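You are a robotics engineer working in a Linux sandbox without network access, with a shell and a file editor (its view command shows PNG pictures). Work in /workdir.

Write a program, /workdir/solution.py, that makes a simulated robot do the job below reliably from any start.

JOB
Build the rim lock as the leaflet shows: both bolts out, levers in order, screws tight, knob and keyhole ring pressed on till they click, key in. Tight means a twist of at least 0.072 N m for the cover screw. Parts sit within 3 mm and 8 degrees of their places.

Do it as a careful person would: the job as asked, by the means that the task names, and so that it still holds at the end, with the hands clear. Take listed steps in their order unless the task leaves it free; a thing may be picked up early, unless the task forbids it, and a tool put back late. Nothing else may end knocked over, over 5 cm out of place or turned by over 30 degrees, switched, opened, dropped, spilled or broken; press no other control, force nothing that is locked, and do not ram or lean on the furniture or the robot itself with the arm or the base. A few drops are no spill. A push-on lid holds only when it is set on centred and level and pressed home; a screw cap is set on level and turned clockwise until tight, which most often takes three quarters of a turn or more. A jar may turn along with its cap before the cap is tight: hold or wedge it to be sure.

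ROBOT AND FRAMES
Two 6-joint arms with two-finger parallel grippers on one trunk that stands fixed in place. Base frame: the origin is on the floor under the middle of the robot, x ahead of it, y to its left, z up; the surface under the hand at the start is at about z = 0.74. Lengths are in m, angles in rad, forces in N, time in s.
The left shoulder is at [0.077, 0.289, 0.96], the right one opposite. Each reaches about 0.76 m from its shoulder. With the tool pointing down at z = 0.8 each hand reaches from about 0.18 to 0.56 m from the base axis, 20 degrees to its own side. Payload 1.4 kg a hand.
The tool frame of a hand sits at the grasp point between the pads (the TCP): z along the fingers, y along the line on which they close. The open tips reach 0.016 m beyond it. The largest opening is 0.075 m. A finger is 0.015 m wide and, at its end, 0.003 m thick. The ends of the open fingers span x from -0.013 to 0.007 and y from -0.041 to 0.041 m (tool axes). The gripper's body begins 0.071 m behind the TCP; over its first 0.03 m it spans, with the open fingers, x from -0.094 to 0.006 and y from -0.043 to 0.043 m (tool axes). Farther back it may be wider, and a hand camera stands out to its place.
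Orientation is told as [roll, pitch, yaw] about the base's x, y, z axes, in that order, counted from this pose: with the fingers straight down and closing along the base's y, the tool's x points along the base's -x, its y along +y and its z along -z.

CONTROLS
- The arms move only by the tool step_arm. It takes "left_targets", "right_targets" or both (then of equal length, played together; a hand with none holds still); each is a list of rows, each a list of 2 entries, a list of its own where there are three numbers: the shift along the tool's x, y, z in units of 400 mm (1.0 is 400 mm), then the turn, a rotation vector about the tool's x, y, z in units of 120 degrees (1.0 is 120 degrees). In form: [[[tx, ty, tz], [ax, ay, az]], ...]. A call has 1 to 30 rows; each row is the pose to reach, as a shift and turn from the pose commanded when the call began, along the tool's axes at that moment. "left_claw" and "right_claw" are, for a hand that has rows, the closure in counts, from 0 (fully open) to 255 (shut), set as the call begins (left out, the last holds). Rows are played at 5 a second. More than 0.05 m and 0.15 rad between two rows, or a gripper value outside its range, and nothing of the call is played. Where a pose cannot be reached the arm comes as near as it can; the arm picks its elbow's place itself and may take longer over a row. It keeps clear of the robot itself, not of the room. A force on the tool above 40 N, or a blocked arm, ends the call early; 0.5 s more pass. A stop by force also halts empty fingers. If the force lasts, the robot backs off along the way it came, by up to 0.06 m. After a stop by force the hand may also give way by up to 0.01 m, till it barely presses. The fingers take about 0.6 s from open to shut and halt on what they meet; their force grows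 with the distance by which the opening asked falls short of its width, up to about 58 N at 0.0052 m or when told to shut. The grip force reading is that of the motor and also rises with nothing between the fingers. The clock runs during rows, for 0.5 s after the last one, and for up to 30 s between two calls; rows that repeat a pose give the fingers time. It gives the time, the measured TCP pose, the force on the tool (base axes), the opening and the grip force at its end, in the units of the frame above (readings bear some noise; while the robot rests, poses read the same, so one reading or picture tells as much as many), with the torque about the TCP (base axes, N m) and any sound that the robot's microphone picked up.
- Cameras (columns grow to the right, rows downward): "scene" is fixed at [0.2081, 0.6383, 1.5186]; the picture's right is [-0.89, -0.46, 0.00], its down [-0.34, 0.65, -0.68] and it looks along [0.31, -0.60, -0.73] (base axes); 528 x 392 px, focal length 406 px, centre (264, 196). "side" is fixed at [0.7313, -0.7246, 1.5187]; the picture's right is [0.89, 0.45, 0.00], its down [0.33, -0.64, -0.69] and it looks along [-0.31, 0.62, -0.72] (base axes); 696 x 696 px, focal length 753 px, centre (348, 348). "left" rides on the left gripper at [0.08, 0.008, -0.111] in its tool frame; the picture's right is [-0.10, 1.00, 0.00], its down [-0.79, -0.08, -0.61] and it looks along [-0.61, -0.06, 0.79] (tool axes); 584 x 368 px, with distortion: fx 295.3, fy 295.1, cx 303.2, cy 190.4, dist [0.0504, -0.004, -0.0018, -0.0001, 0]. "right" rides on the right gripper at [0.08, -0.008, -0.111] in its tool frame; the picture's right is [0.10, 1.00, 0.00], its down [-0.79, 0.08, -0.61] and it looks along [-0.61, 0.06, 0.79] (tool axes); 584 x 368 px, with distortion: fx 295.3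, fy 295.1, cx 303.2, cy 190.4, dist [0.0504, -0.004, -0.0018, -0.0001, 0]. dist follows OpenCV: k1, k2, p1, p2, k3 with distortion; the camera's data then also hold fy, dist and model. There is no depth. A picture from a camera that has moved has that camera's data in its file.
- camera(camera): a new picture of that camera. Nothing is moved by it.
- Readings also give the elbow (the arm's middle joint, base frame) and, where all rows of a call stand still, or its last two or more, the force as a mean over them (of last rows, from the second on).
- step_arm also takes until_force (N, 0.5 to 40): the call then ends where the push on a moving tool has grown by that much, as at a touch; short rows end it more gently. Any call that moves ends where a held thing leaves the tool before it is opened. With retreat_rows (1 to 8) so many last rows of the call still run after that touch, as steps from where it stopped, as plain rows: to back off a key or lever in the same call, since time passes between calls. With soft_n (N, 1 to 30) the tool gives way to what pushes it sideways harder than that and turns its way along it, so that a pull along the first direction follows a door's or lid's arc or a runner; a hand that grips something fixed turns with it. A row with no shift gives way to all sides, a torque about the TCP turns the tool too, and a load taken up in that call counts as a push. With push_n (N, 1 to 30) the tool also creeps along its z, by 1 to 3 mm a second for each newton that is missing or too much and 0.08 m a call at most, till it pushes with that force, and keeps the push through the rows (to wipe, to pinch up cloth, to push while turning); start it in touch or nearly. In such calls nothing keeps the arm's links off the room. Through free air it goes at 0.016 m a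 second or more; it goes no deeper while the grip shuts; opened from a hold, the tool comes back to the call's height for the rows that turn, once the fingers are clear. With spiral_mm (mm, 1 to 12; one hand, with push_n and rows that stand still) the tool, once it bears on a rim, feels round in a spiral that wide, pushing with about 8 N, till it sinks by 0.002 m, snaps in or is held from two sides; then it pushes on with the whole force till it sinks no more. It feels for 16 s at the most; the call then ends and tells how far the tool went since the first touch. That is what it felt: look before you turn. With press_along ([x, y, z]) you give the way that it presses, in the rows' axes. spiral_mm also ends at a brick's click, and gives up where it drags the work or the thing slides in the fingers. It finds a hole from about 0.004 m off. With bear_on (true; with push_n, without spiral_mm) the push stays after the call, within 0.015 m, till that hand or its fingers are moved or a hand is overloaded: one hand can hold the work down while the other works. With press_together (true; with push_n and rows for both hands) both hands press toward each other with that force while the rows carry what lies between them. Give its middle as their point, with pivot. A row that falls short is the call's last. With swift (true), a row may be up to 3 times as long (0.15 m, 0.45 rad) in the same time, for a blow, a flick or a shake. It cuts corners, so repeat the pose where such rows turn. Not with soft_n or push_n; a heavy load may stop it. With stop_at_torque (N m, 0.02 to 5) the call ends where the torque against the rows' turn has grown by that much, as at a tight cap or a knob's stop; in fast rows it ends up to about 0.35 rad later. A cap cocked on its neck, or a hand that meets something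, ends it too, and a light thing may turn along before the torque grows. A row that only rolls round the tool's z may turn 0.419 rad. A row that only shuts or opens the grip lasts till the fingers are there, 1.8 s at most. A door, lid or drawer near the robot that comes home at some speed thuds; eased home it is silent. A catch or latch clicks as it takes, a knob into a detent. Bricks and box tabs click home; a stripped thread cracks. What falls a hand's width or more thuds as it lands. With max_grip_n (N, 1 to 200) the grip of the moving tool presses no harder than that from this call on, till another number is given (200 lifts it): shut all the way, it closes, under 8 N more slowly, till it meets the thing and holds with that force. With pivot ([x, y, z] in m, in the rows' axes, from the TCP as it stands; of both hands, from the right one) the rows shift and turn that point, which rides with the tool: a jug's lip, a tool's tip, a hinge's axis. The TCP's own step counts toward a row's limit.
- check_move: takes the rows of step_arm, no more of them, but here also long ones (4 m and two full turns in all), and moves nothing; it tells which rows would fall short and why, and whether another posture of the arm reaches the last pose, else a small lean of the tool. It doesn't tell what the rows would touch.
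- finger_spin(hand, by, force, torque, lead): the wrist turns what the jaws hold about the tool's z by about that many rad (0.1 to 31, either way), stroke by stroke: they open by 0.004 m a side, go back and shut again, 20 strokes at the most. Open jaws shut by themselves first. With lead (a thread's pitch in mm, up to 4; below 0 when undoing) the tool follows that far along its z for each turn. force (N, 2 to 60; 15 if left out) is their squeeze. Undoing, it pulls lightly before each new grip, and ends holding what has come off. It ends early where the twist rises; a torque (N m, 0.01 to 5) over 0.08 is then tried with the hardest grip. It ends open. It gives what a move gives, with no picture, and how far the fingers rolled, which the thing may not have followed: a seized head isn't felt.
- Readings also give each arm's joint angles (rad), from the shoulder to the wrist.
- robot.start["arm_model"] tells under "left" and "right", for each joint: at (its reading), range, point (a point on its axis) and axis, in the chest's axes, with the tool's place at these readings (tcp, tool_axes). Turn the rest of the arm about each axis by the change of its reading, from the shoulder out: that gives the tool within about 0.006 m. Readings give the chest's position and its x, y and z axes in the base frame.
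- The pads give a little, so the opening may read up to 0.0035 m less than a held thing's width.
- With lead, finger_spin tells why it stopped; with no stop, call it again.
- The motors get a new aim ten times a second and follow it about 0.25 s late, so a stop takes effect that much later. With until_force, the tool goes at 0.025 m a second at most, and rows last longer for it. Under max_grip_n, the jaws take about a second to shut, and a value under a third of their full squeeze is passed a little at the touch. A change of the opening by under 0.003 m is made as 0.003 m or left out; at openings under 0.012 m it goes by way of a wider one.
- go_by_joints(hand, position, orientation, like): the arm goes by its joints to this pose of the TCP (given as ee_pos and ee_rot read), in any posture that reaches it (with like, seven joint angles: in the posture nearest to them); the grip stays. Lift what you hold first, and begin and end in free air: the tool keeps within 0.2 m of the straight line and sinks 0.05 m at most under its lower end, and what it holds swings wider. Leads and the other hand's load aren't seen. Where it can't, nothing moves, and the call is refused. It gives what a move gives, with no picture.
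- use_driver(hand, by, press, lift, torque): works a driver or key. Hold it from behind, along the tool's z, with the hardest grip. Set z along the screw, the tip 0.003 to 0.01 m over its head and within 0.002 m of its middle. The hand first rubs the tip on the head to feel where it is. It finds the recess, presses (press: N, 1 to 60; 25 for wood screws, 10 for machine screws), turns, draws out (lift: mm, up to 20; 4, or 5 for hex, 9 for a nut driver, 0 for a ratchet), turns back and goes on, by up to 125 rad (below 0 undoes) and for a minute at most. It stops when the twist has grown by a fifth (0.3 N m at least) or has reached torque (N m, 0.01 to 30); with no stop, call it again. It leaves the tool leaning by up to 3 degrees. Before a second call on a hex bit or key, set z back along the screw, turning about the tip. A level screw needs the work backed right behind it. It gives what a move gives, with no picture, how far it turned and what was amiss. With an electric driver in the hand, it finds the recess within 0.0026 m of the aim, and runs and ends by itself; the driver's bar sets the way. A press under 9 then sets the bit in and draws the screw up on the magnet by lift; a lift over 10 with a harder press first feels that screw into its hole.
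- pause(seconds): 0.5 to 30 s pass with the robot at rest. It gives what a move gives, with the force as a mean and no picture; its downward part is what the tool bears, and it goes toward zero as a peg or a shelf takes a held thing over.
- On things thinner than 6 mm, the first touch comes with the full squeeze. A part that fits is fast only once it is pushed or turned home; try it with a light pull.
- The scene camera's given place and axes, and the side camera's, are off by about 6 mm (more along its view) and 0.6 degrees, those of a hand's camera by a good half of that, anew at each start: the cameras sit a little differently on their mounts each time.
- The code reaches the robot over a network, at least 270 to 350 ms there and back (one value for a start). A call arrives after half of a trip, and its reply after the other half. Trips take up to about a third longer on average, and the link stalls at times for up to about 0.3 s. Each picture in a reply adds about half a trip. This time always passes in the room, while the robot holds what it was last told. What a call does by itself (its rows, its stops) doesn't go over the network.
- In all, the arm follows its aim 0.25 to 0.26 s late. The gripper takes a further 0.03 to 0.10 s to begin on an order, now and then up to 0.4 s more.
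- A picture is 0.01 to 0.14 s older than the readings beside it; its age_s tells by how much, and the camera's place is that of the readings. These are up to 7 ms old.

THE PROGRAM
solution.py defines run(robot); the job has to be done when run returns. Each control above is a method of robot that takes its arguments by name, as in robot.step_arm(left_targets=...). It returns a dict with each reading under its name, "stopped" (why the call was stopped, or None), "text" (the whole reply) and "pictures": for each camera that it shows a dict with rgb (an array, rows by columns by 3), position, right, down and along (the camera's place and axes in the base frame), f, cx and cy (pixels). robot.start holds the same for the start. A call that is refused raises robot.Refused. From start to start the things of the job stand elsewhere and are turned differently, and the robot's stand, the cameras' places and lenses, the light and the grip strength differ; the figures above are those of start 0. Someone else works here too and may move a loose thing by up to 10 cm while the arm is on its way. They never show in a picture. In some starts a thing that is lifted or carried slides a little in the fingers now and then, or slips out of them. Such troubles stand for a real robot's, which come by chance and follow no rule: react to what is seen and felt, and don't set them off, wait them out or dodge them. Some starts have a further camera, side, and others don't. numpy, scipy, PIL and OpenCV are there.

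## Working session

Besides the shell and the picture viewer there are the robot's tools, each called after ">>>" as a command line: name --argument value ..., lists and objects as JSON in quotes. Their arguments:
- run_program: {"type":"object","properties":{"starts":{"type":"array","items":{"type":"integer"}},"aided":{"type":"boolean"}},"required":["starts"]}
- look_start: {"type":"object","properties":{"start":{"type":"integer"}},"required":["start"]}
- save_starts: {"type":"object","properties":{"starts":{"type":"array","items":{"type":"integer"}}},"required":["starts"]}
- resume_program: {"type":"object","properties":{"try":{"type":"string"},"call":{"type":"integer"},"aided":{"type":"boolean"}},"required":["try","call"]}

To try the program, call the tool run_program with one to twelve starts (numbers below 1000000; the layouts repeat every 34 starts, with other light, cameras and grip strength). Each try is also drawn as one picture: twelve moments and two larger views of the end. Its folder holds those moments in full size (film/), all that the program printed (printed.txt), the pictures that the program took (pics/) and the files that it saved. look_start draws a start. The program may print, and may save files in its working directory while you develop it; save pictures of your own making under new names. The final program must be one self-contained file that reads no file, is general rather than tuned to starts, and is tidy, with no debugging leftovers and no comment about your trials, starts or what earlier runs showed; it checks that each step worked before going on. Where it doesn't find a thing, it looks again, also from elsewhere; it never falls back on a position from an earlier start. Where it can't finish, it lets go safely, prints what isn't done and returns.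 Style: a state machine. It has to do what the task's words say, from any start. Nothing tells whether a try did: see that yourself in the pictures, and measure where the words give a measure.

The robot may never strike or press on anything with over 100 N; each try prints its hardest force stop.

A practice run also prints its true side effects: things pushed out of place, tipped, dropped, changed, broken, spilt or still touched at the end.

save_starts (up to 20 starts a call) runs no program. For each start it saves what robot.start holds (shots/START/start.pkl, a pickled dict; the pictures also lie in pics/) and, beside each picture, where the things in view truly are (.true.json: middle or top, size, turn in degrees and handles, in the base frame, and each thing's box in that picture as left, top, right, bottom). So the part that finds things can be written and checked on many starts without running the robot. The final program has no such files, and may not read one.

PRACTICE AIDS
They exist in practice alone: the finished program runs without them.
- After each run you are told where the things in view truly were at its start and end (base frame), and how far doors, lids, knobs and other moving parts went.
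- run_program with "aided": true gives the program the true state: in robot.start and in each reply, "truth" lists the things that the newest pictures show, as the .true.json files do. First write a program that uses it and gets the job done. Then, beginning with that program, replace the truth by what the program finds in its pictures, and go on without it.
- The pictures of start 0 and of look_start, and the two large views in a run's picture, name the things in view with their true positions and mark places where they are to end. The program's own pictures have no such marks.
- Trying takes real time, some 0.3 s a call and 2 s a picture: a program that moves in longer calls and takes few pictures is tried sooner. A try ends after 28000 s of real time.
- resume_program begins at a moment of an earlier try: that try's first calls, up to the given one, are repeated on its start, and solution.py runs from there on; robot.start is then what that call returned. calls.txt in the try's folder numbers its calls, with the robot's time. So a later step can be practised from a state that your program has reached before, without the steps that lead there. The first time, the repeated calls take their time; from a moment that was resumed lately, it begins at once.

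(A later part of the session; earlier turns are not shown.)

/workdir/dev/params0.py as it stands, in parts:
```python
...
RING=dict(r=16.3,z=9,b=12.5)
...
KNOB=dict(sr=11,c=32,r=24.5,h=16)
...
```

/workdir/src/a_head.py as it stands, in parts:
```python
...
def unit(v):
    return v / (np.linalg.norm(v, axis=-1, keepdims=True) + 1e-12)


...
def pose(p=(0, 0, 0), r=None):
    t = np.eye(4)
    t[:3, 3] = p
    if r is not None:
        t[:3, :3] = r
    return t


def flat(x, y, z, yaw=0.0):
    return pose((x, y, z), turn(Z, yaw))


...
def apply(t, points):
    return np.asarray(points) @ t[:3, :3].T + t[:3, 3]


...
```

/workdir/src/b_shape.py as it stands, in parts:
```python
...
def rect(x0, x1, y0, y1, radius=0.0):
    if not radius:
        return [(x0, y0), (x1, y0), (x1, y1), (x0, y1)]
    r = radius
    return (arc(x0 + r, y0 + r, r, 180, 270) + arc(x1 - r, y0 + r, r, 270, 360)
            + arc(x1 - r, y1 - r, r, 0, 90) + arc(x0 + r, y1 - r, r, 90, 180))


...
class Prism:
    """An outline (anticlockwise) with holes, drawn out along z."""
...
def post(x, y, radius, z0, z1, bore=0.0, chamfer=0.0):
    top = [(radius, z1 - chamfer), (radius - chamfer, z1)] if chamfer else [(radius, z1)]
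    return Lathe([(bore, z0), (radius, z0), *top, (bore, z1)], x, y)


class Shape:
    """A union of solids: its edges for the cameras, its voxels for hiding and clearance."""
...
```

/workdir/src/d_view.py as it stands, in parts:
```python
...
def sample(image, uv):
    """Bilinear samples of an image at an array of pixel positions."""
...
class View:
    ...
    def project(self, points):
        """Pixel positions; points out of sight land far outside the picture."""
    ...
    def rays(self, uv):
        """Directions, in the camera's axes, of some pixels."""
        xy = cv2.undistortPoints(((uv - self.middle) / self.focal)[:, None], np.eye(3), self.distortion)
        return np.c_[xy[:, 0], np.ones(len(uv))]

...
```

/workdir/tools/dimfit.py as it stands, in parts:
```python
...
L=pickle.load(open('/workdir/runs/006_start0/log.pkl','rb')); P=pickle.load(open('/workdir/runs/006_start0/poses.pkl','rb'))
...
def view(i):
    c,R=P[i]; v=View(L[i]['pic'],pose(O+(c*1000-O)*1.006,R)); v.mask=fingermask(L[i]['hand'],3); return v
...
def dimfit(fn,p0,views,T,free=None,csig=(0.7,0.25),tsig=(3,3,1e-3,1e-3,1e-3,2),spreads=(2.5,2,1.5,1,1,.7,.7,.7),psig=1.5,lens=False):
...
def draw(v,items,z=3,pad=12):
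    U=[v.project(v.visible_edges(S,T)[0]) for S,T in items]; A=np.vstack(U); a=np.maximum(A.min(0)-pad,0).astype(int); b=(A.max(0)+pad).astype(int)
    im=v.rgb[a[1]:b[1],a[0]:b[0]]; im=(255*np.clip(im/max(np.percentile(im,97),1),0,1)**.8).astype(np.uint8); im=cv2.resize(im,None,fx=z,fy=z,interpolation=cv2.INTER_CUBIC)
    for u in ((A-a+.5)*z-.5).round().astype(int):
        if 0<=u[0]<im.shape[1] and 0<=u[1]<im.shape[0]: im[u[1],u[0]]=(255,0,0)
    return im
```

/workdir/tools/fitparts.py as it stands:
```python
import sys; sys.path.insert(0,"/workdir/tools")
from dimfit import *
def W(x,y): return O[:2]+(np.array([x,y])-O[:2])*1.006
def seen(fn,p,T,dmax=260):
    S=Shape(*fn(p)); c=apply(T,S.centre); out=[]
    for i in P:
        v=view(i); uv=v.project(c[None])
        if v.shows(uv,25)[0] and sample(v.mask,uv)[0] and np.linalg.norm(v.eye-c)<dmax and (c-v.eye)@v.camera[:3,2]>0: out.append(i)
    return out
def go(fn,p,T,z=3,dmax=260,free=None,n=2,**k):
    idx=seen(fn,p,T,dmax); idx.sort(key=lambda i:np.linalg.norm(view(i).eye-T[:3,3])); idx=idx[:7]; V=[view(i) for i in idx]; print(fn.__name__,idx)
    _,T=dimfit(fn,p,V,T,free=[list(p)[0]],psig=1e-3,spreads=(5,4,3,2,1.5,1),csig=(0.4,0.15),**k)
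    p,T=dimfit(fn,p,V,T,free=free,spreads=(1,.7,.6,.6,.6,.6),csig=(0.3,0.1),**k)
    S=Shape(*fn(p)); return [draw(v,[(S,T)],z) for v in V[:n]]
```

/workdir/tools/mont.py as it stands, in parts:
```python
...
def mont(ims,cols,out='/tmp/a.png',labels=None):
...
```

View /tmp/a.png

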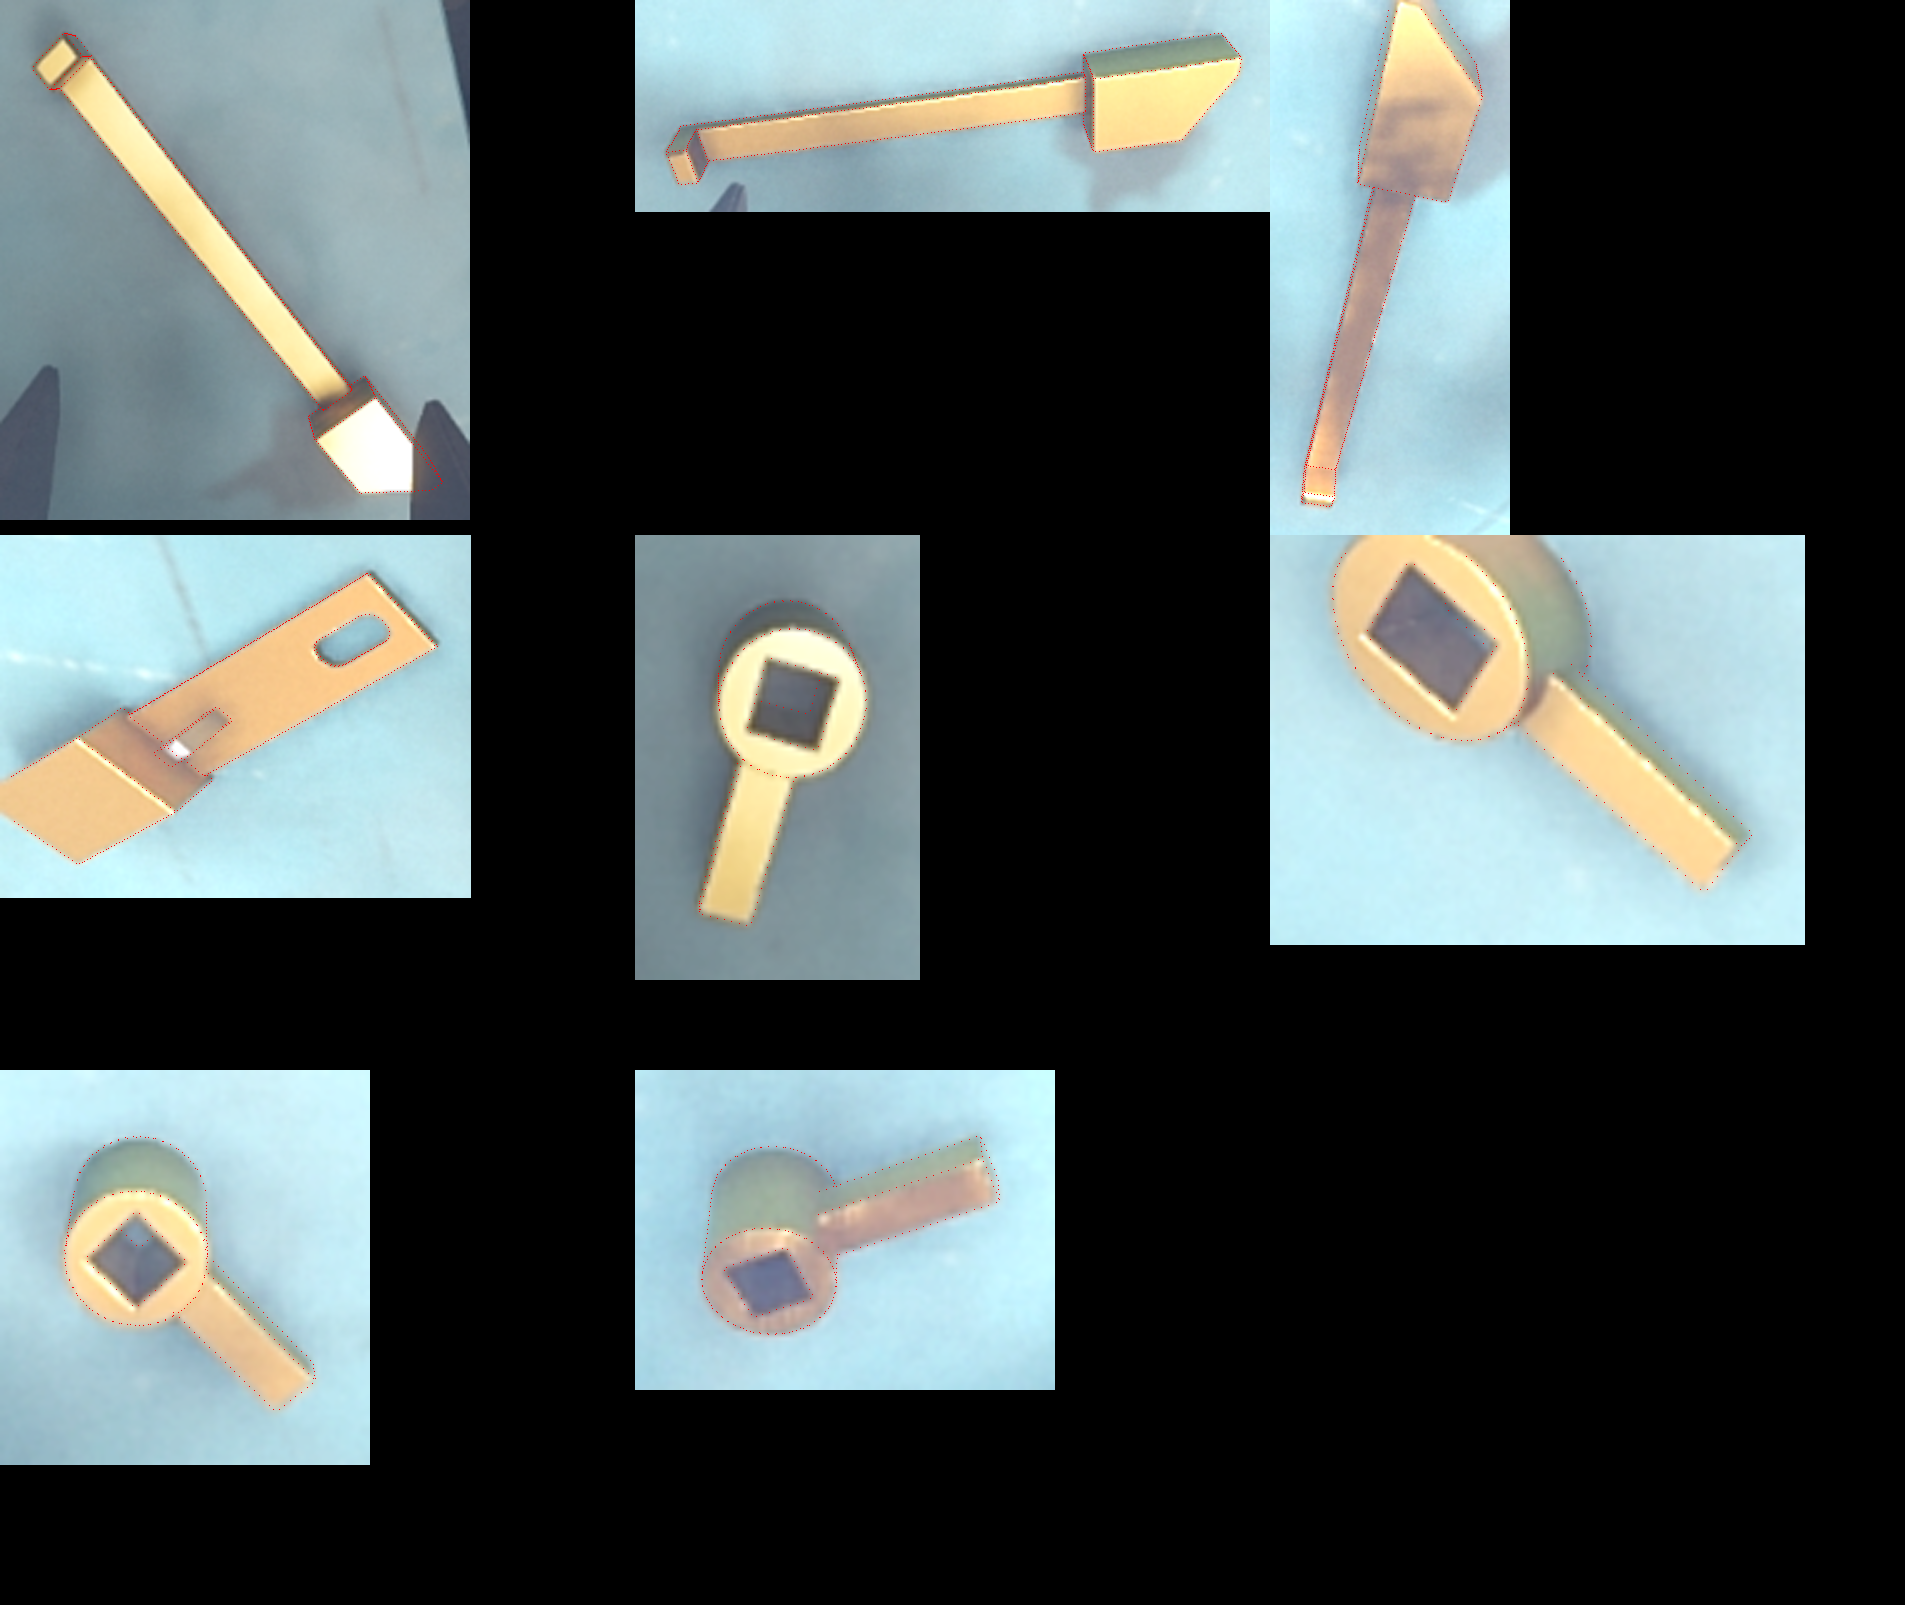

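View /workdir/shots/0/pics/000_side.png

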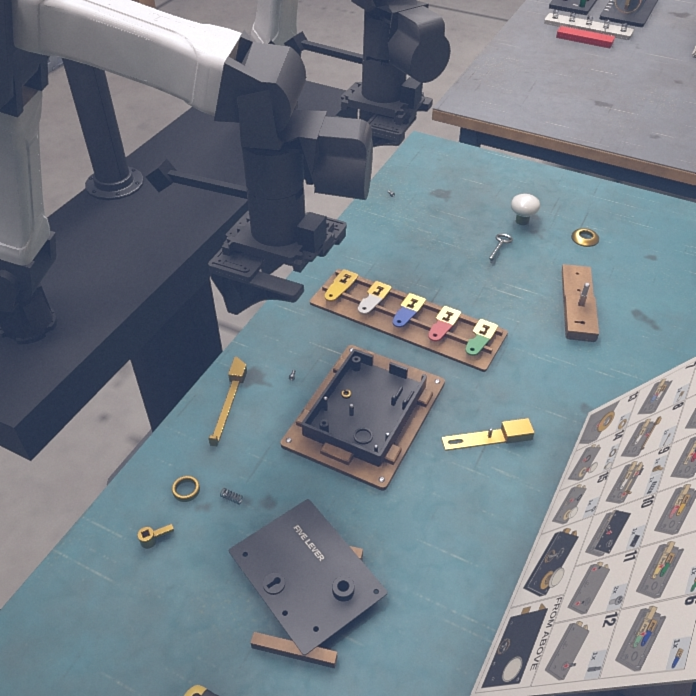

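```bash
cd /workdir; ls runs/00[3-8]_start0 runs/005_start0/pics shots/0/pics pics; cat > /tmp/t.py <<'E'
import sys; sys.path.insert(0,"/workdir/tools")
from fitparts import *
mont([L[i]['pic']['rgb'] for i in (31,33,35,41,44,46)],3,labels=(31,33,35,41,44,46))
E
python /tmp/t.py
```

```text
pics:

runs/003_start0:
calls.txt
film
film.png
pics
printed.txt
solution.py

runs/004_start0:
calls.txt
film
film.png
pics
printed.txt
solution.py

runs/005_start0:
calls.txt
film
film.png
pics
printed.txt
solution.py

runs/005_start0/pics:
000_left.json
000_left.png
000_right.json
000_right.png
000_scene.json
000_scene.png
000_side.json
000_side.png
005_right.json
005_right.png
010_right.json
010_right.png
014_right.json
014_right.png
019_right.json
019_right.png
024_right.json
024_right.png
028_right.json
028_right.png
033_right.json
033_right.png
038_right.json
038_right.png
043_right.json
043_right.png
048_right.json
048_right.png
052_right.json
052_right.png

runs/006_start0:
calls.txt
film
film.png
log.pkl
pics
poses.pkl
printed.txt
solution.py

runs/007_start0:
calls.txt
film
film.png
out.txt
pics
printed.txt
solution.py

runs/008_start0:
calls.txt
film
film.png
log.pkl
out.txt
pics
printed.txt
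solution.py

shots/0/pics:
000_left.json
000_left.png
000_left.true.json
000_right.json
000_right.png
000_right.true.json
000_scene.json
000_scene.png
000_scene.true.json
000_side.json
000_side.png
000_side.true.json
```

View /tmp/a.png

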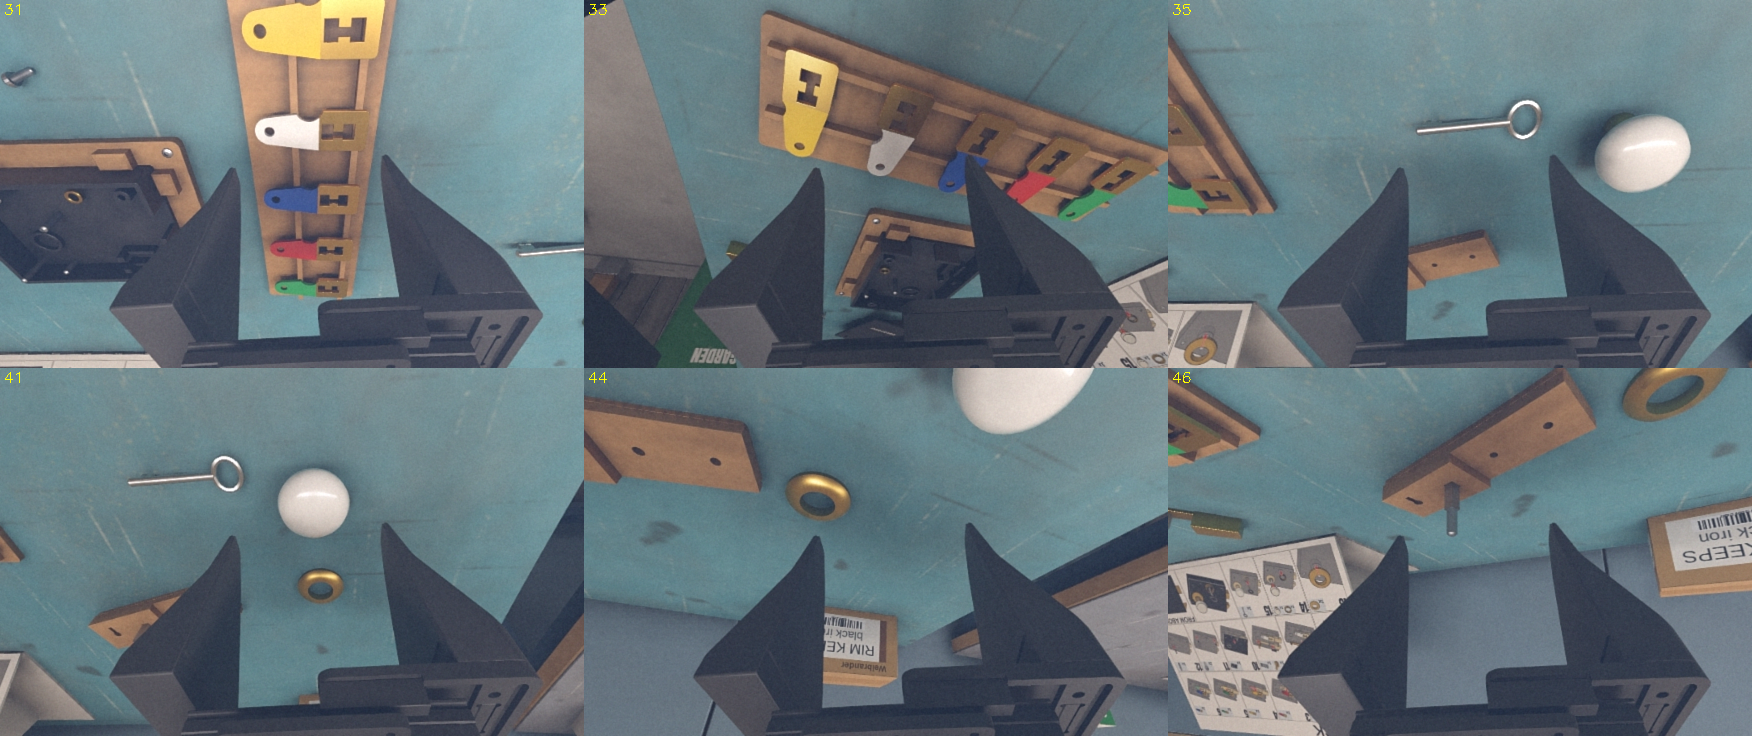

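```bash
cd /workdir; cat >> dev/params0.py <<'E'
def lever(p):
    t=3; w=p['w']; e=p['e']; j=p['j']
    out=arc(0,0,p['r'],100,260)+[(p['k'],-w)]+arc(e-3,-w+3,3,270,360)+arc(e-3,w-3,3,0,90)+[(j,w)]+[(p['n0'],p['n0y'])]
    a,b,c,d,h,g=p['a'],p['b'],p['c'],p['d'],p['h'],p['g']
    win=[(a,-h),(b,-h),(b,-g),(c,-g),(c,-h),(d,-h),(d,h),(c,h),(c,g),(b,g),(b,h),(a,h)]
    return [Prism(out,0,t,[arc(0,0,p['hr']),win])]
LEVER=dict(r=9.5,w=14,e=64,j=32.5,k=32.5,n0=20,n0y=12.3,a=34.3,b=41.7,c=48.4,d=55.7,h=5.5,g=2,hr=3.3)
def rack(p):
    return [box(p['x0'],p['x1'],-p['l'],p['l'],0,p['z'])]+[box(p[k]-p['w'],p[k]+p['w'],-p['rl'],p['rl'],p['z'],p['t']) for k in('a','b')]
RACK=dict(x0=-15,x1=70,l=150,z=6,a=17,b=57,w=2.5,rl=145,t=14)
def stand(p):
    return [box(p['x0'],p['x1'],-p['w'],p['w'],0,p['z']),box(p['x1'],p['x2'],-p['w'],p['w'],0,p['z2']),box(-p['s'],p['s'],-p['s'],p['s'],4,p['sz']),post(0,0,p['r'],p['sz'],58)]
STAND=dict(x0=-45,x1=15,x2=95,w=20,z=22,z2=12,s=4,sz=38,r=3.2)
E
cat > /tmp/t.py <<'E'
import sys; sys.path.insert(0,"/workdir/tools")
from fitparts import *
def ortho(i,c,z,w,h,res=0.25,yaw=0):
    v=view(i); g=np.stack(np.meshgrid(np.arange(-w,w,res),-np.arange(-h,h,res),[0]),-1)[:,:,0]
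    im=sample(v.rgb,v.project(apply(flat(*c,z,yaw),g))); im=(255*np.clip(im/np.percentile(im,98),0,1)**.8).astype(np.uint8)
    for k in range(-int(w)//10*10,int(w),10): cv2.line(im,(int((k+w)/res),0),(int((k+w)/res),12 if k%50 else 30),(255,0,0))
    for k in range(-int(h)//10*10,int(h),10): cv2.line(im,(0,int((h-k)/res)),(12 if k%50 else 30,int((h-k)/res)),(255,0,0))
    return im
mont([ortho(31,(324,48),756,50,30,.125,88),ortho(31,(382,46),756,50,30,.125,88),ortho(32,(440,43),756,50,30,.125,88),ortho(34,(497,41),756,50,30,.125,88),ortho(46,(667,173),761,100,60,.25,108),ortho(16,(360,-365),745,50,30,.125,0)],2)
E
python /tmp/t.py
```

```text
(no output)
```

View /tmp/a.png

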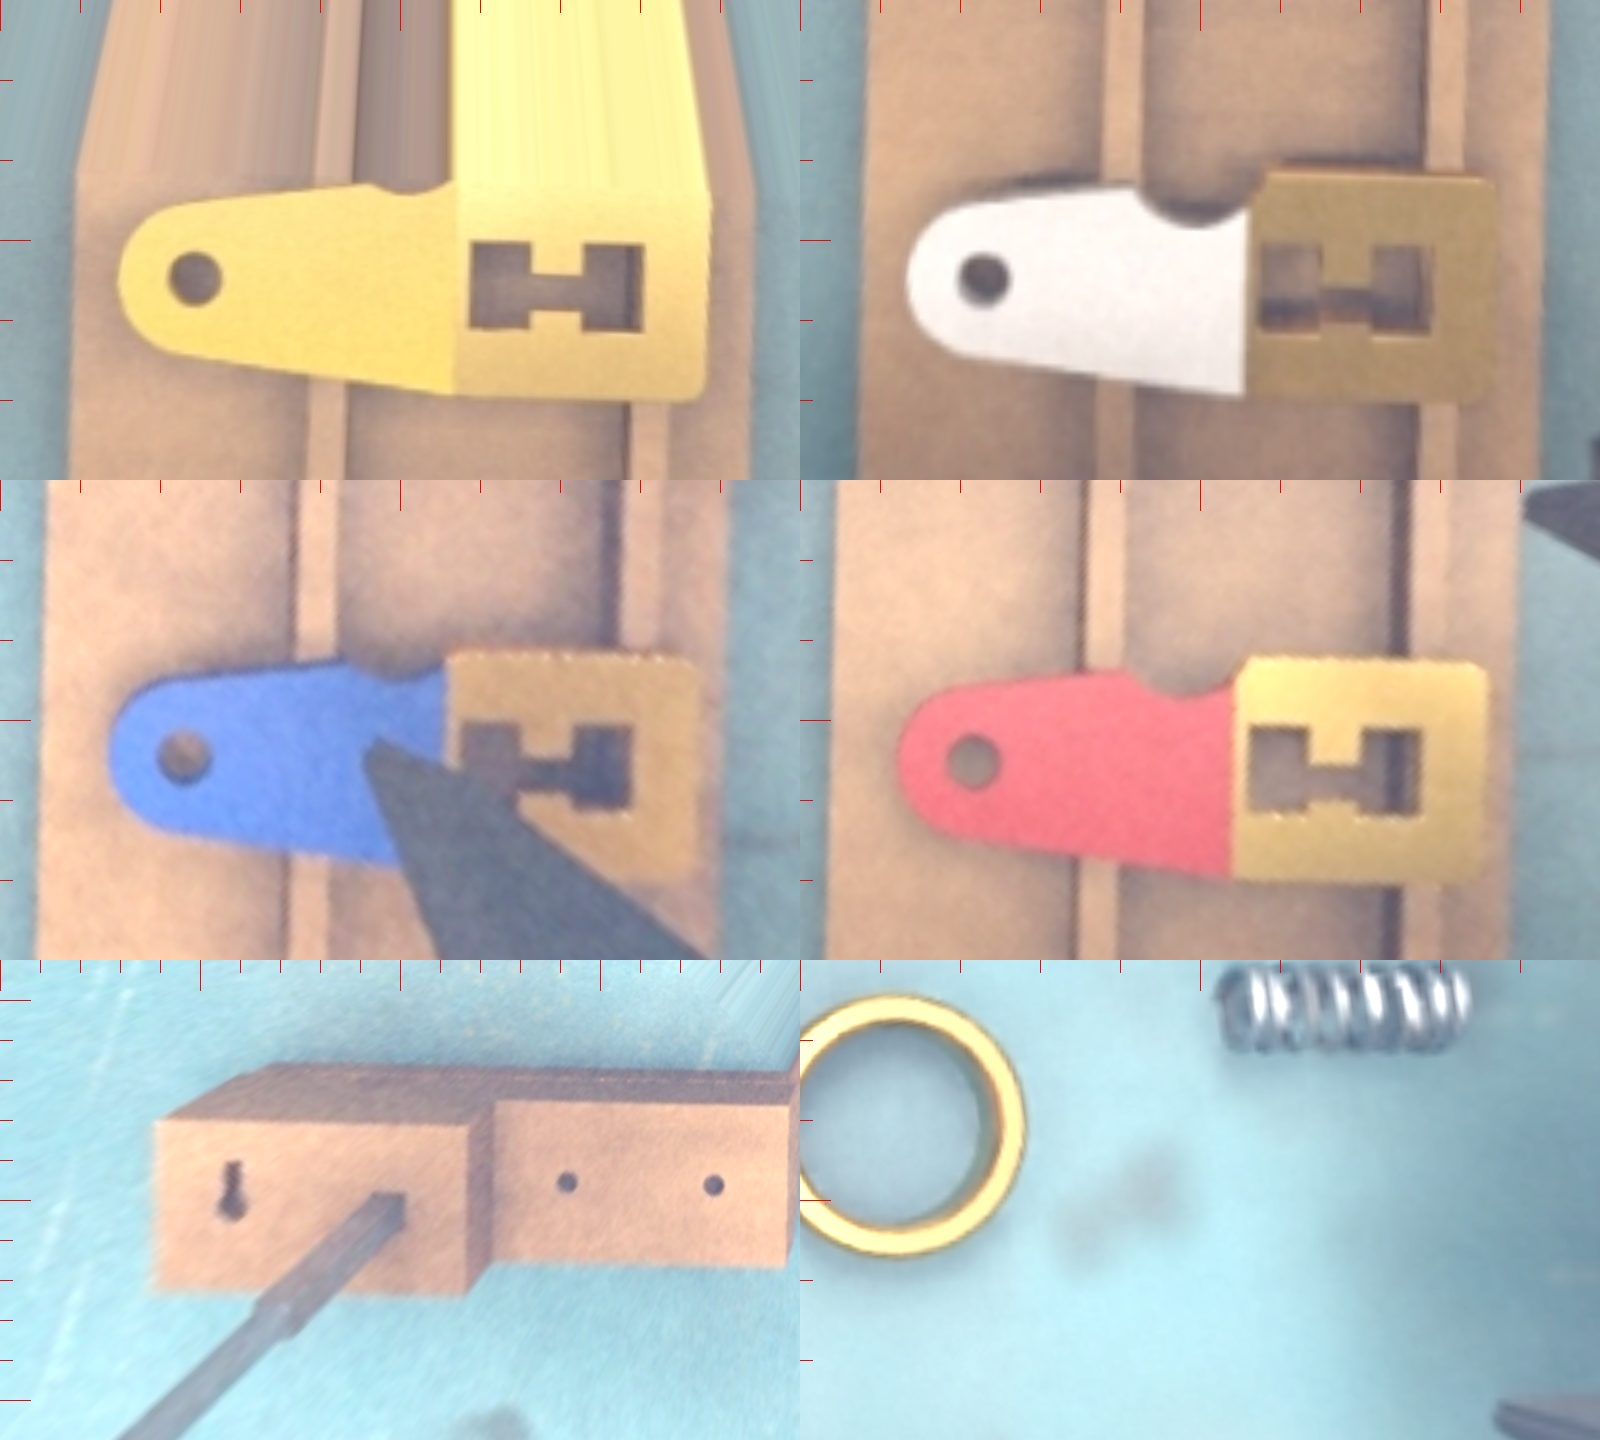

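```bash
cd /workdir; python - <<'E'
s=open('dev/params0.py').read()
a=s.index('def lever'); b=s.index('def rack')
s=s[:a]+'''def lever(p):
    t=3; w=p['w']; e=p['e']; j=p['j']
    out=arc(0,0,p['r'],98,262)+[(j,-w)]+arc(e-3,-w+3,3,270,360)+arc(e-3,w-3,3,0,90)+[(j+1,w),(30,10),(26.5,9),(23,10),(20.3,p['n0y'])]
    a,b,c,d,h=p['a'],p['b'],p['c'],p['d'],p['h']
    return [Prism(out,0,t,[arc(0,0,p['hr']),rect(a,b,-h,h),rect(c,d,-h,h)])]
LEVER=dict(r=9.5,w=14,e=64,j=32.5,n0y=12.3,a=34.3,b=41.7,c=48.4,d=55.7,h=5.5,hr=3.3)
'''+s[b:]
open('dev/params0.py','w').write(s)
E
cat > /tmp/t.py <<'E'
import sys; sys.path.insert(0,"/workdir/tools")
from fitparts import *
ims=[]
T=flat(382,46,753,88)@flat(-27,-5,0)
ims+=go(lever,LEVER,T,3,tsig=(3,3,1,.01,.01,2),n=1)
ims+=go(rack,RACK,flat(440,43,739,88)@flat(-27,-5,0),1.2,dmax=350,tsig=(3,3,.3,.01,.01,2),n=1,psig=4)if 0 else []
RACK.update(x0=-16,x1=71,l=152,rl=148)
V=[view(i) for i in (31,32,33,34,6,3)]; T=flat(440,43,739,88)@flat(-27,-5,0)
p,T=dimfit(rack,RACK,V,T,tsig=(.3,.3,.3,.01,.01,2),psig=4,spreads=(4,3,2,1.5,1,1)); ims+=[draw(V[2],[(Shape(*rack(p)),T)],1.4)]
STAND.update(x0=-59,x1=19,x2=100,w=21.5,z=21,z2=12)
V=[view(i) for i in (46,44,45,35,41,43)]; T=flat(667,173,739,108)@flat(-2,-2,0)
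p,T=dimfit(stand,STAND,V,T,tsig=(3,3,.3,.01,.01,2),psig=4,spreads=(5,4,3,2,1.5,1,1)); ims+=[draw(V[0],[(Shape(*stand(p)),T)],2.5)]
ims+=go(ring,RING,flat(321.5,-355.7,739,0),4,tsig=(3,3,1,.01,.01,.01),n=1)
ims+=go(knob,KNOB,flat(519+5,356,739,0),3,tsig=(5,5,1,.01,.01,.01),n=2)
mont(ims,3)
E
time python /tmp/t.py
```

```text
lever [32, 31, 33]
r=9.50 | rms,w [0.68 0.55] T [385.7  19.1 753.9] 86.8 
r=9.47 w=13.88 e=63.96(±0.2) j=33.57(±0.6) n0y=12.17 a=32.66(±0.2) b=42.38(±0.3) c=48.27(±0.3) d=56.09(±0.2) h=5.67 hr=3.40 | rms,w [0.39 0.51] T [385.7  19.  753.7] 86.8 
x0=-18.14(±0.5) x1=72.21(±0.5) l=145.43(±0.4) z=6.18(±0.6) a=16.85(±0.4) b=57.45(±0.5) w=1.76 rl=143.66(±0.4) t=12.41(±0.6) | rms,w [0.69 0.37] T [443.9  15.8 739. ] 86.7 
x0=-60.39(±0.5) x1=20.28(±0.3) x2=100.60(±0.4) w=22.17 z=17.76 z2=10.61 s=3.95 sz=37.60(±0.4) r=3.85 | rms,w [0.38 0.44] T [676.  167.5 739.2] 106.9 
ring [16, 17, 18, 13, 14, 19]
r=16.30 | rms,w [0.88 0.75] T [ 321.3 -355.5  738.2] 0.0 
r=15.78 z=9.06(±0.9) b=13.22 | rms,w [0.36 0.73] T [ 321.3 -355.4  738.2] 0.0 
knob [45, 43, 42, 35, 41, 36]
sr=11.00 | rms,w [0.73 0.54] T [530.2 354.2 741.8] 0.0 
sr=11.36 c=33.73(±0.3) r=24.29 h=15.97(±0.2) | rms,w [0.34 0.55] T [530.2 354.3 740.5] 0.0 
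real	0m10.791s
user	0m12.870s
sys	0m0.314s
```

View /tmp/a.png

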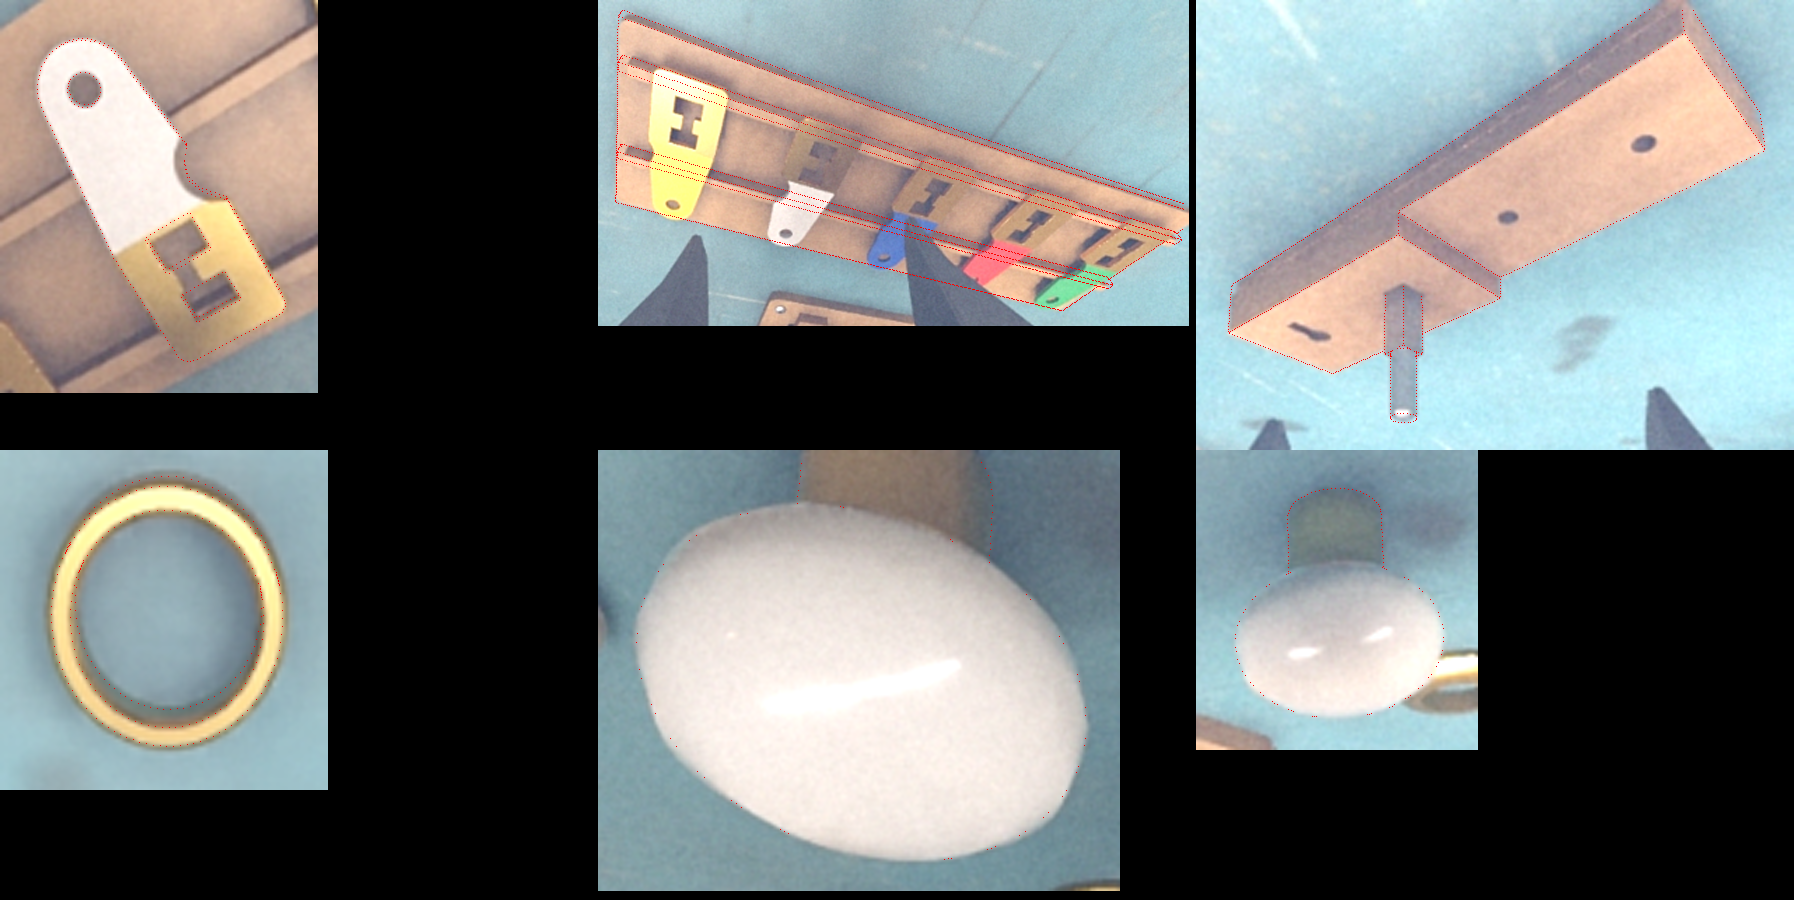

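```bash
cd /workdir; cat > /tmp/t.py <<'E'
import sys; sys.path.insert(0,"/workdir/tools")
from fitparts import *
ims=[]
def tri(items,z):
    pass
# rose: find by colour in view 44
v=view(44); u=np.array([[818-584,496-368.]]); d=v.rays(u)[0]@v.camera[:3,:3].T; c=v.eye+d*(744-v.eye[2])/d[2]; print(c)
ims+=go(rose,ROSE,flat(c[0],c[1],739,0),5,tsig=(3,3,1,.01,.01,.01),n=2)
# key
v=view(35); u=np.array([[1418-1168,131.],[1524-1168,119]]); d=v.rays(u)@v.camera[:3,:3].T; e=v.eye+d*((np.array([751,742])-v.eye[2])/d[:,2])[:,None]; print(e)
zz=unit(e[1]-e[0]); yy=unit(-Z+zz*zz[2]); T=pose(e[0],np.c_[np.cross(yy,zz),yy,zz])
ims+=go(key,KEY,T,3.5,tsig=(3,3,2,3,3,3),n=4)
for i in (22,23,24,38,39,40,16,17,18):
    v=view(i); c=np.array([345,-130,743.]) if i in(22,23,24) else np.array([290,325,743.]) if i>30 else np.array([378,-340,745.]); u=v.project(c[None])[0].astype(int); im=v.rgb[max(0,u[1]-35):u[1]+35,u[0]-35:u[0]+35]
    ims.append(cv2.resize((255*np.clip(im/np.percentile(im,99),0,1)**.8).astype(np.uint8),None,fx=5,fy=5,interpolation=cv2.INTER_CUBIC))
mont(ims,4)
E
time python /tmp/t.py
```

```text
[660.05056247 306.86489464 744.        ]
rose [44, 45, 37]
b=12.60 | rms,w [0.89 0.33] T [665.  308.8 738.6] 0.0 
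b=12.43 r=23.01 z0=2.23(±0.4) r1=20.87(±1.1) z1=4.90(±1.3) r2=16.96(±1.2) z2=7.30(±1.5) z=7.51(±0.4) | rms,w [0.53 0.37] T [664.8 308.9 738.6] -0.0 
[[518.22515276 219.49306528 751.        ]
 [518.47996412 290.41244668 742.        ]]
key [36, 35, 42, 37, 41]
r=2.80 | rms,w [0.99 0.46] T [519.3 217.4 747.4] 1.2 
r=2.22 l=62.43(±0.4) a=14.57 c=73.59(±0.3) b=9.96 wr=1.44 bw=1.03(±0.7) be=11.00(±1.5) b0=5.68(±1.1) b1=17.70(±0.5) | rms,w [0.56 0.42] T [518.9 217.5 747.1] 0.2 
real	0m2.280s
user	0m2.335s
sys	0m0.101s
```

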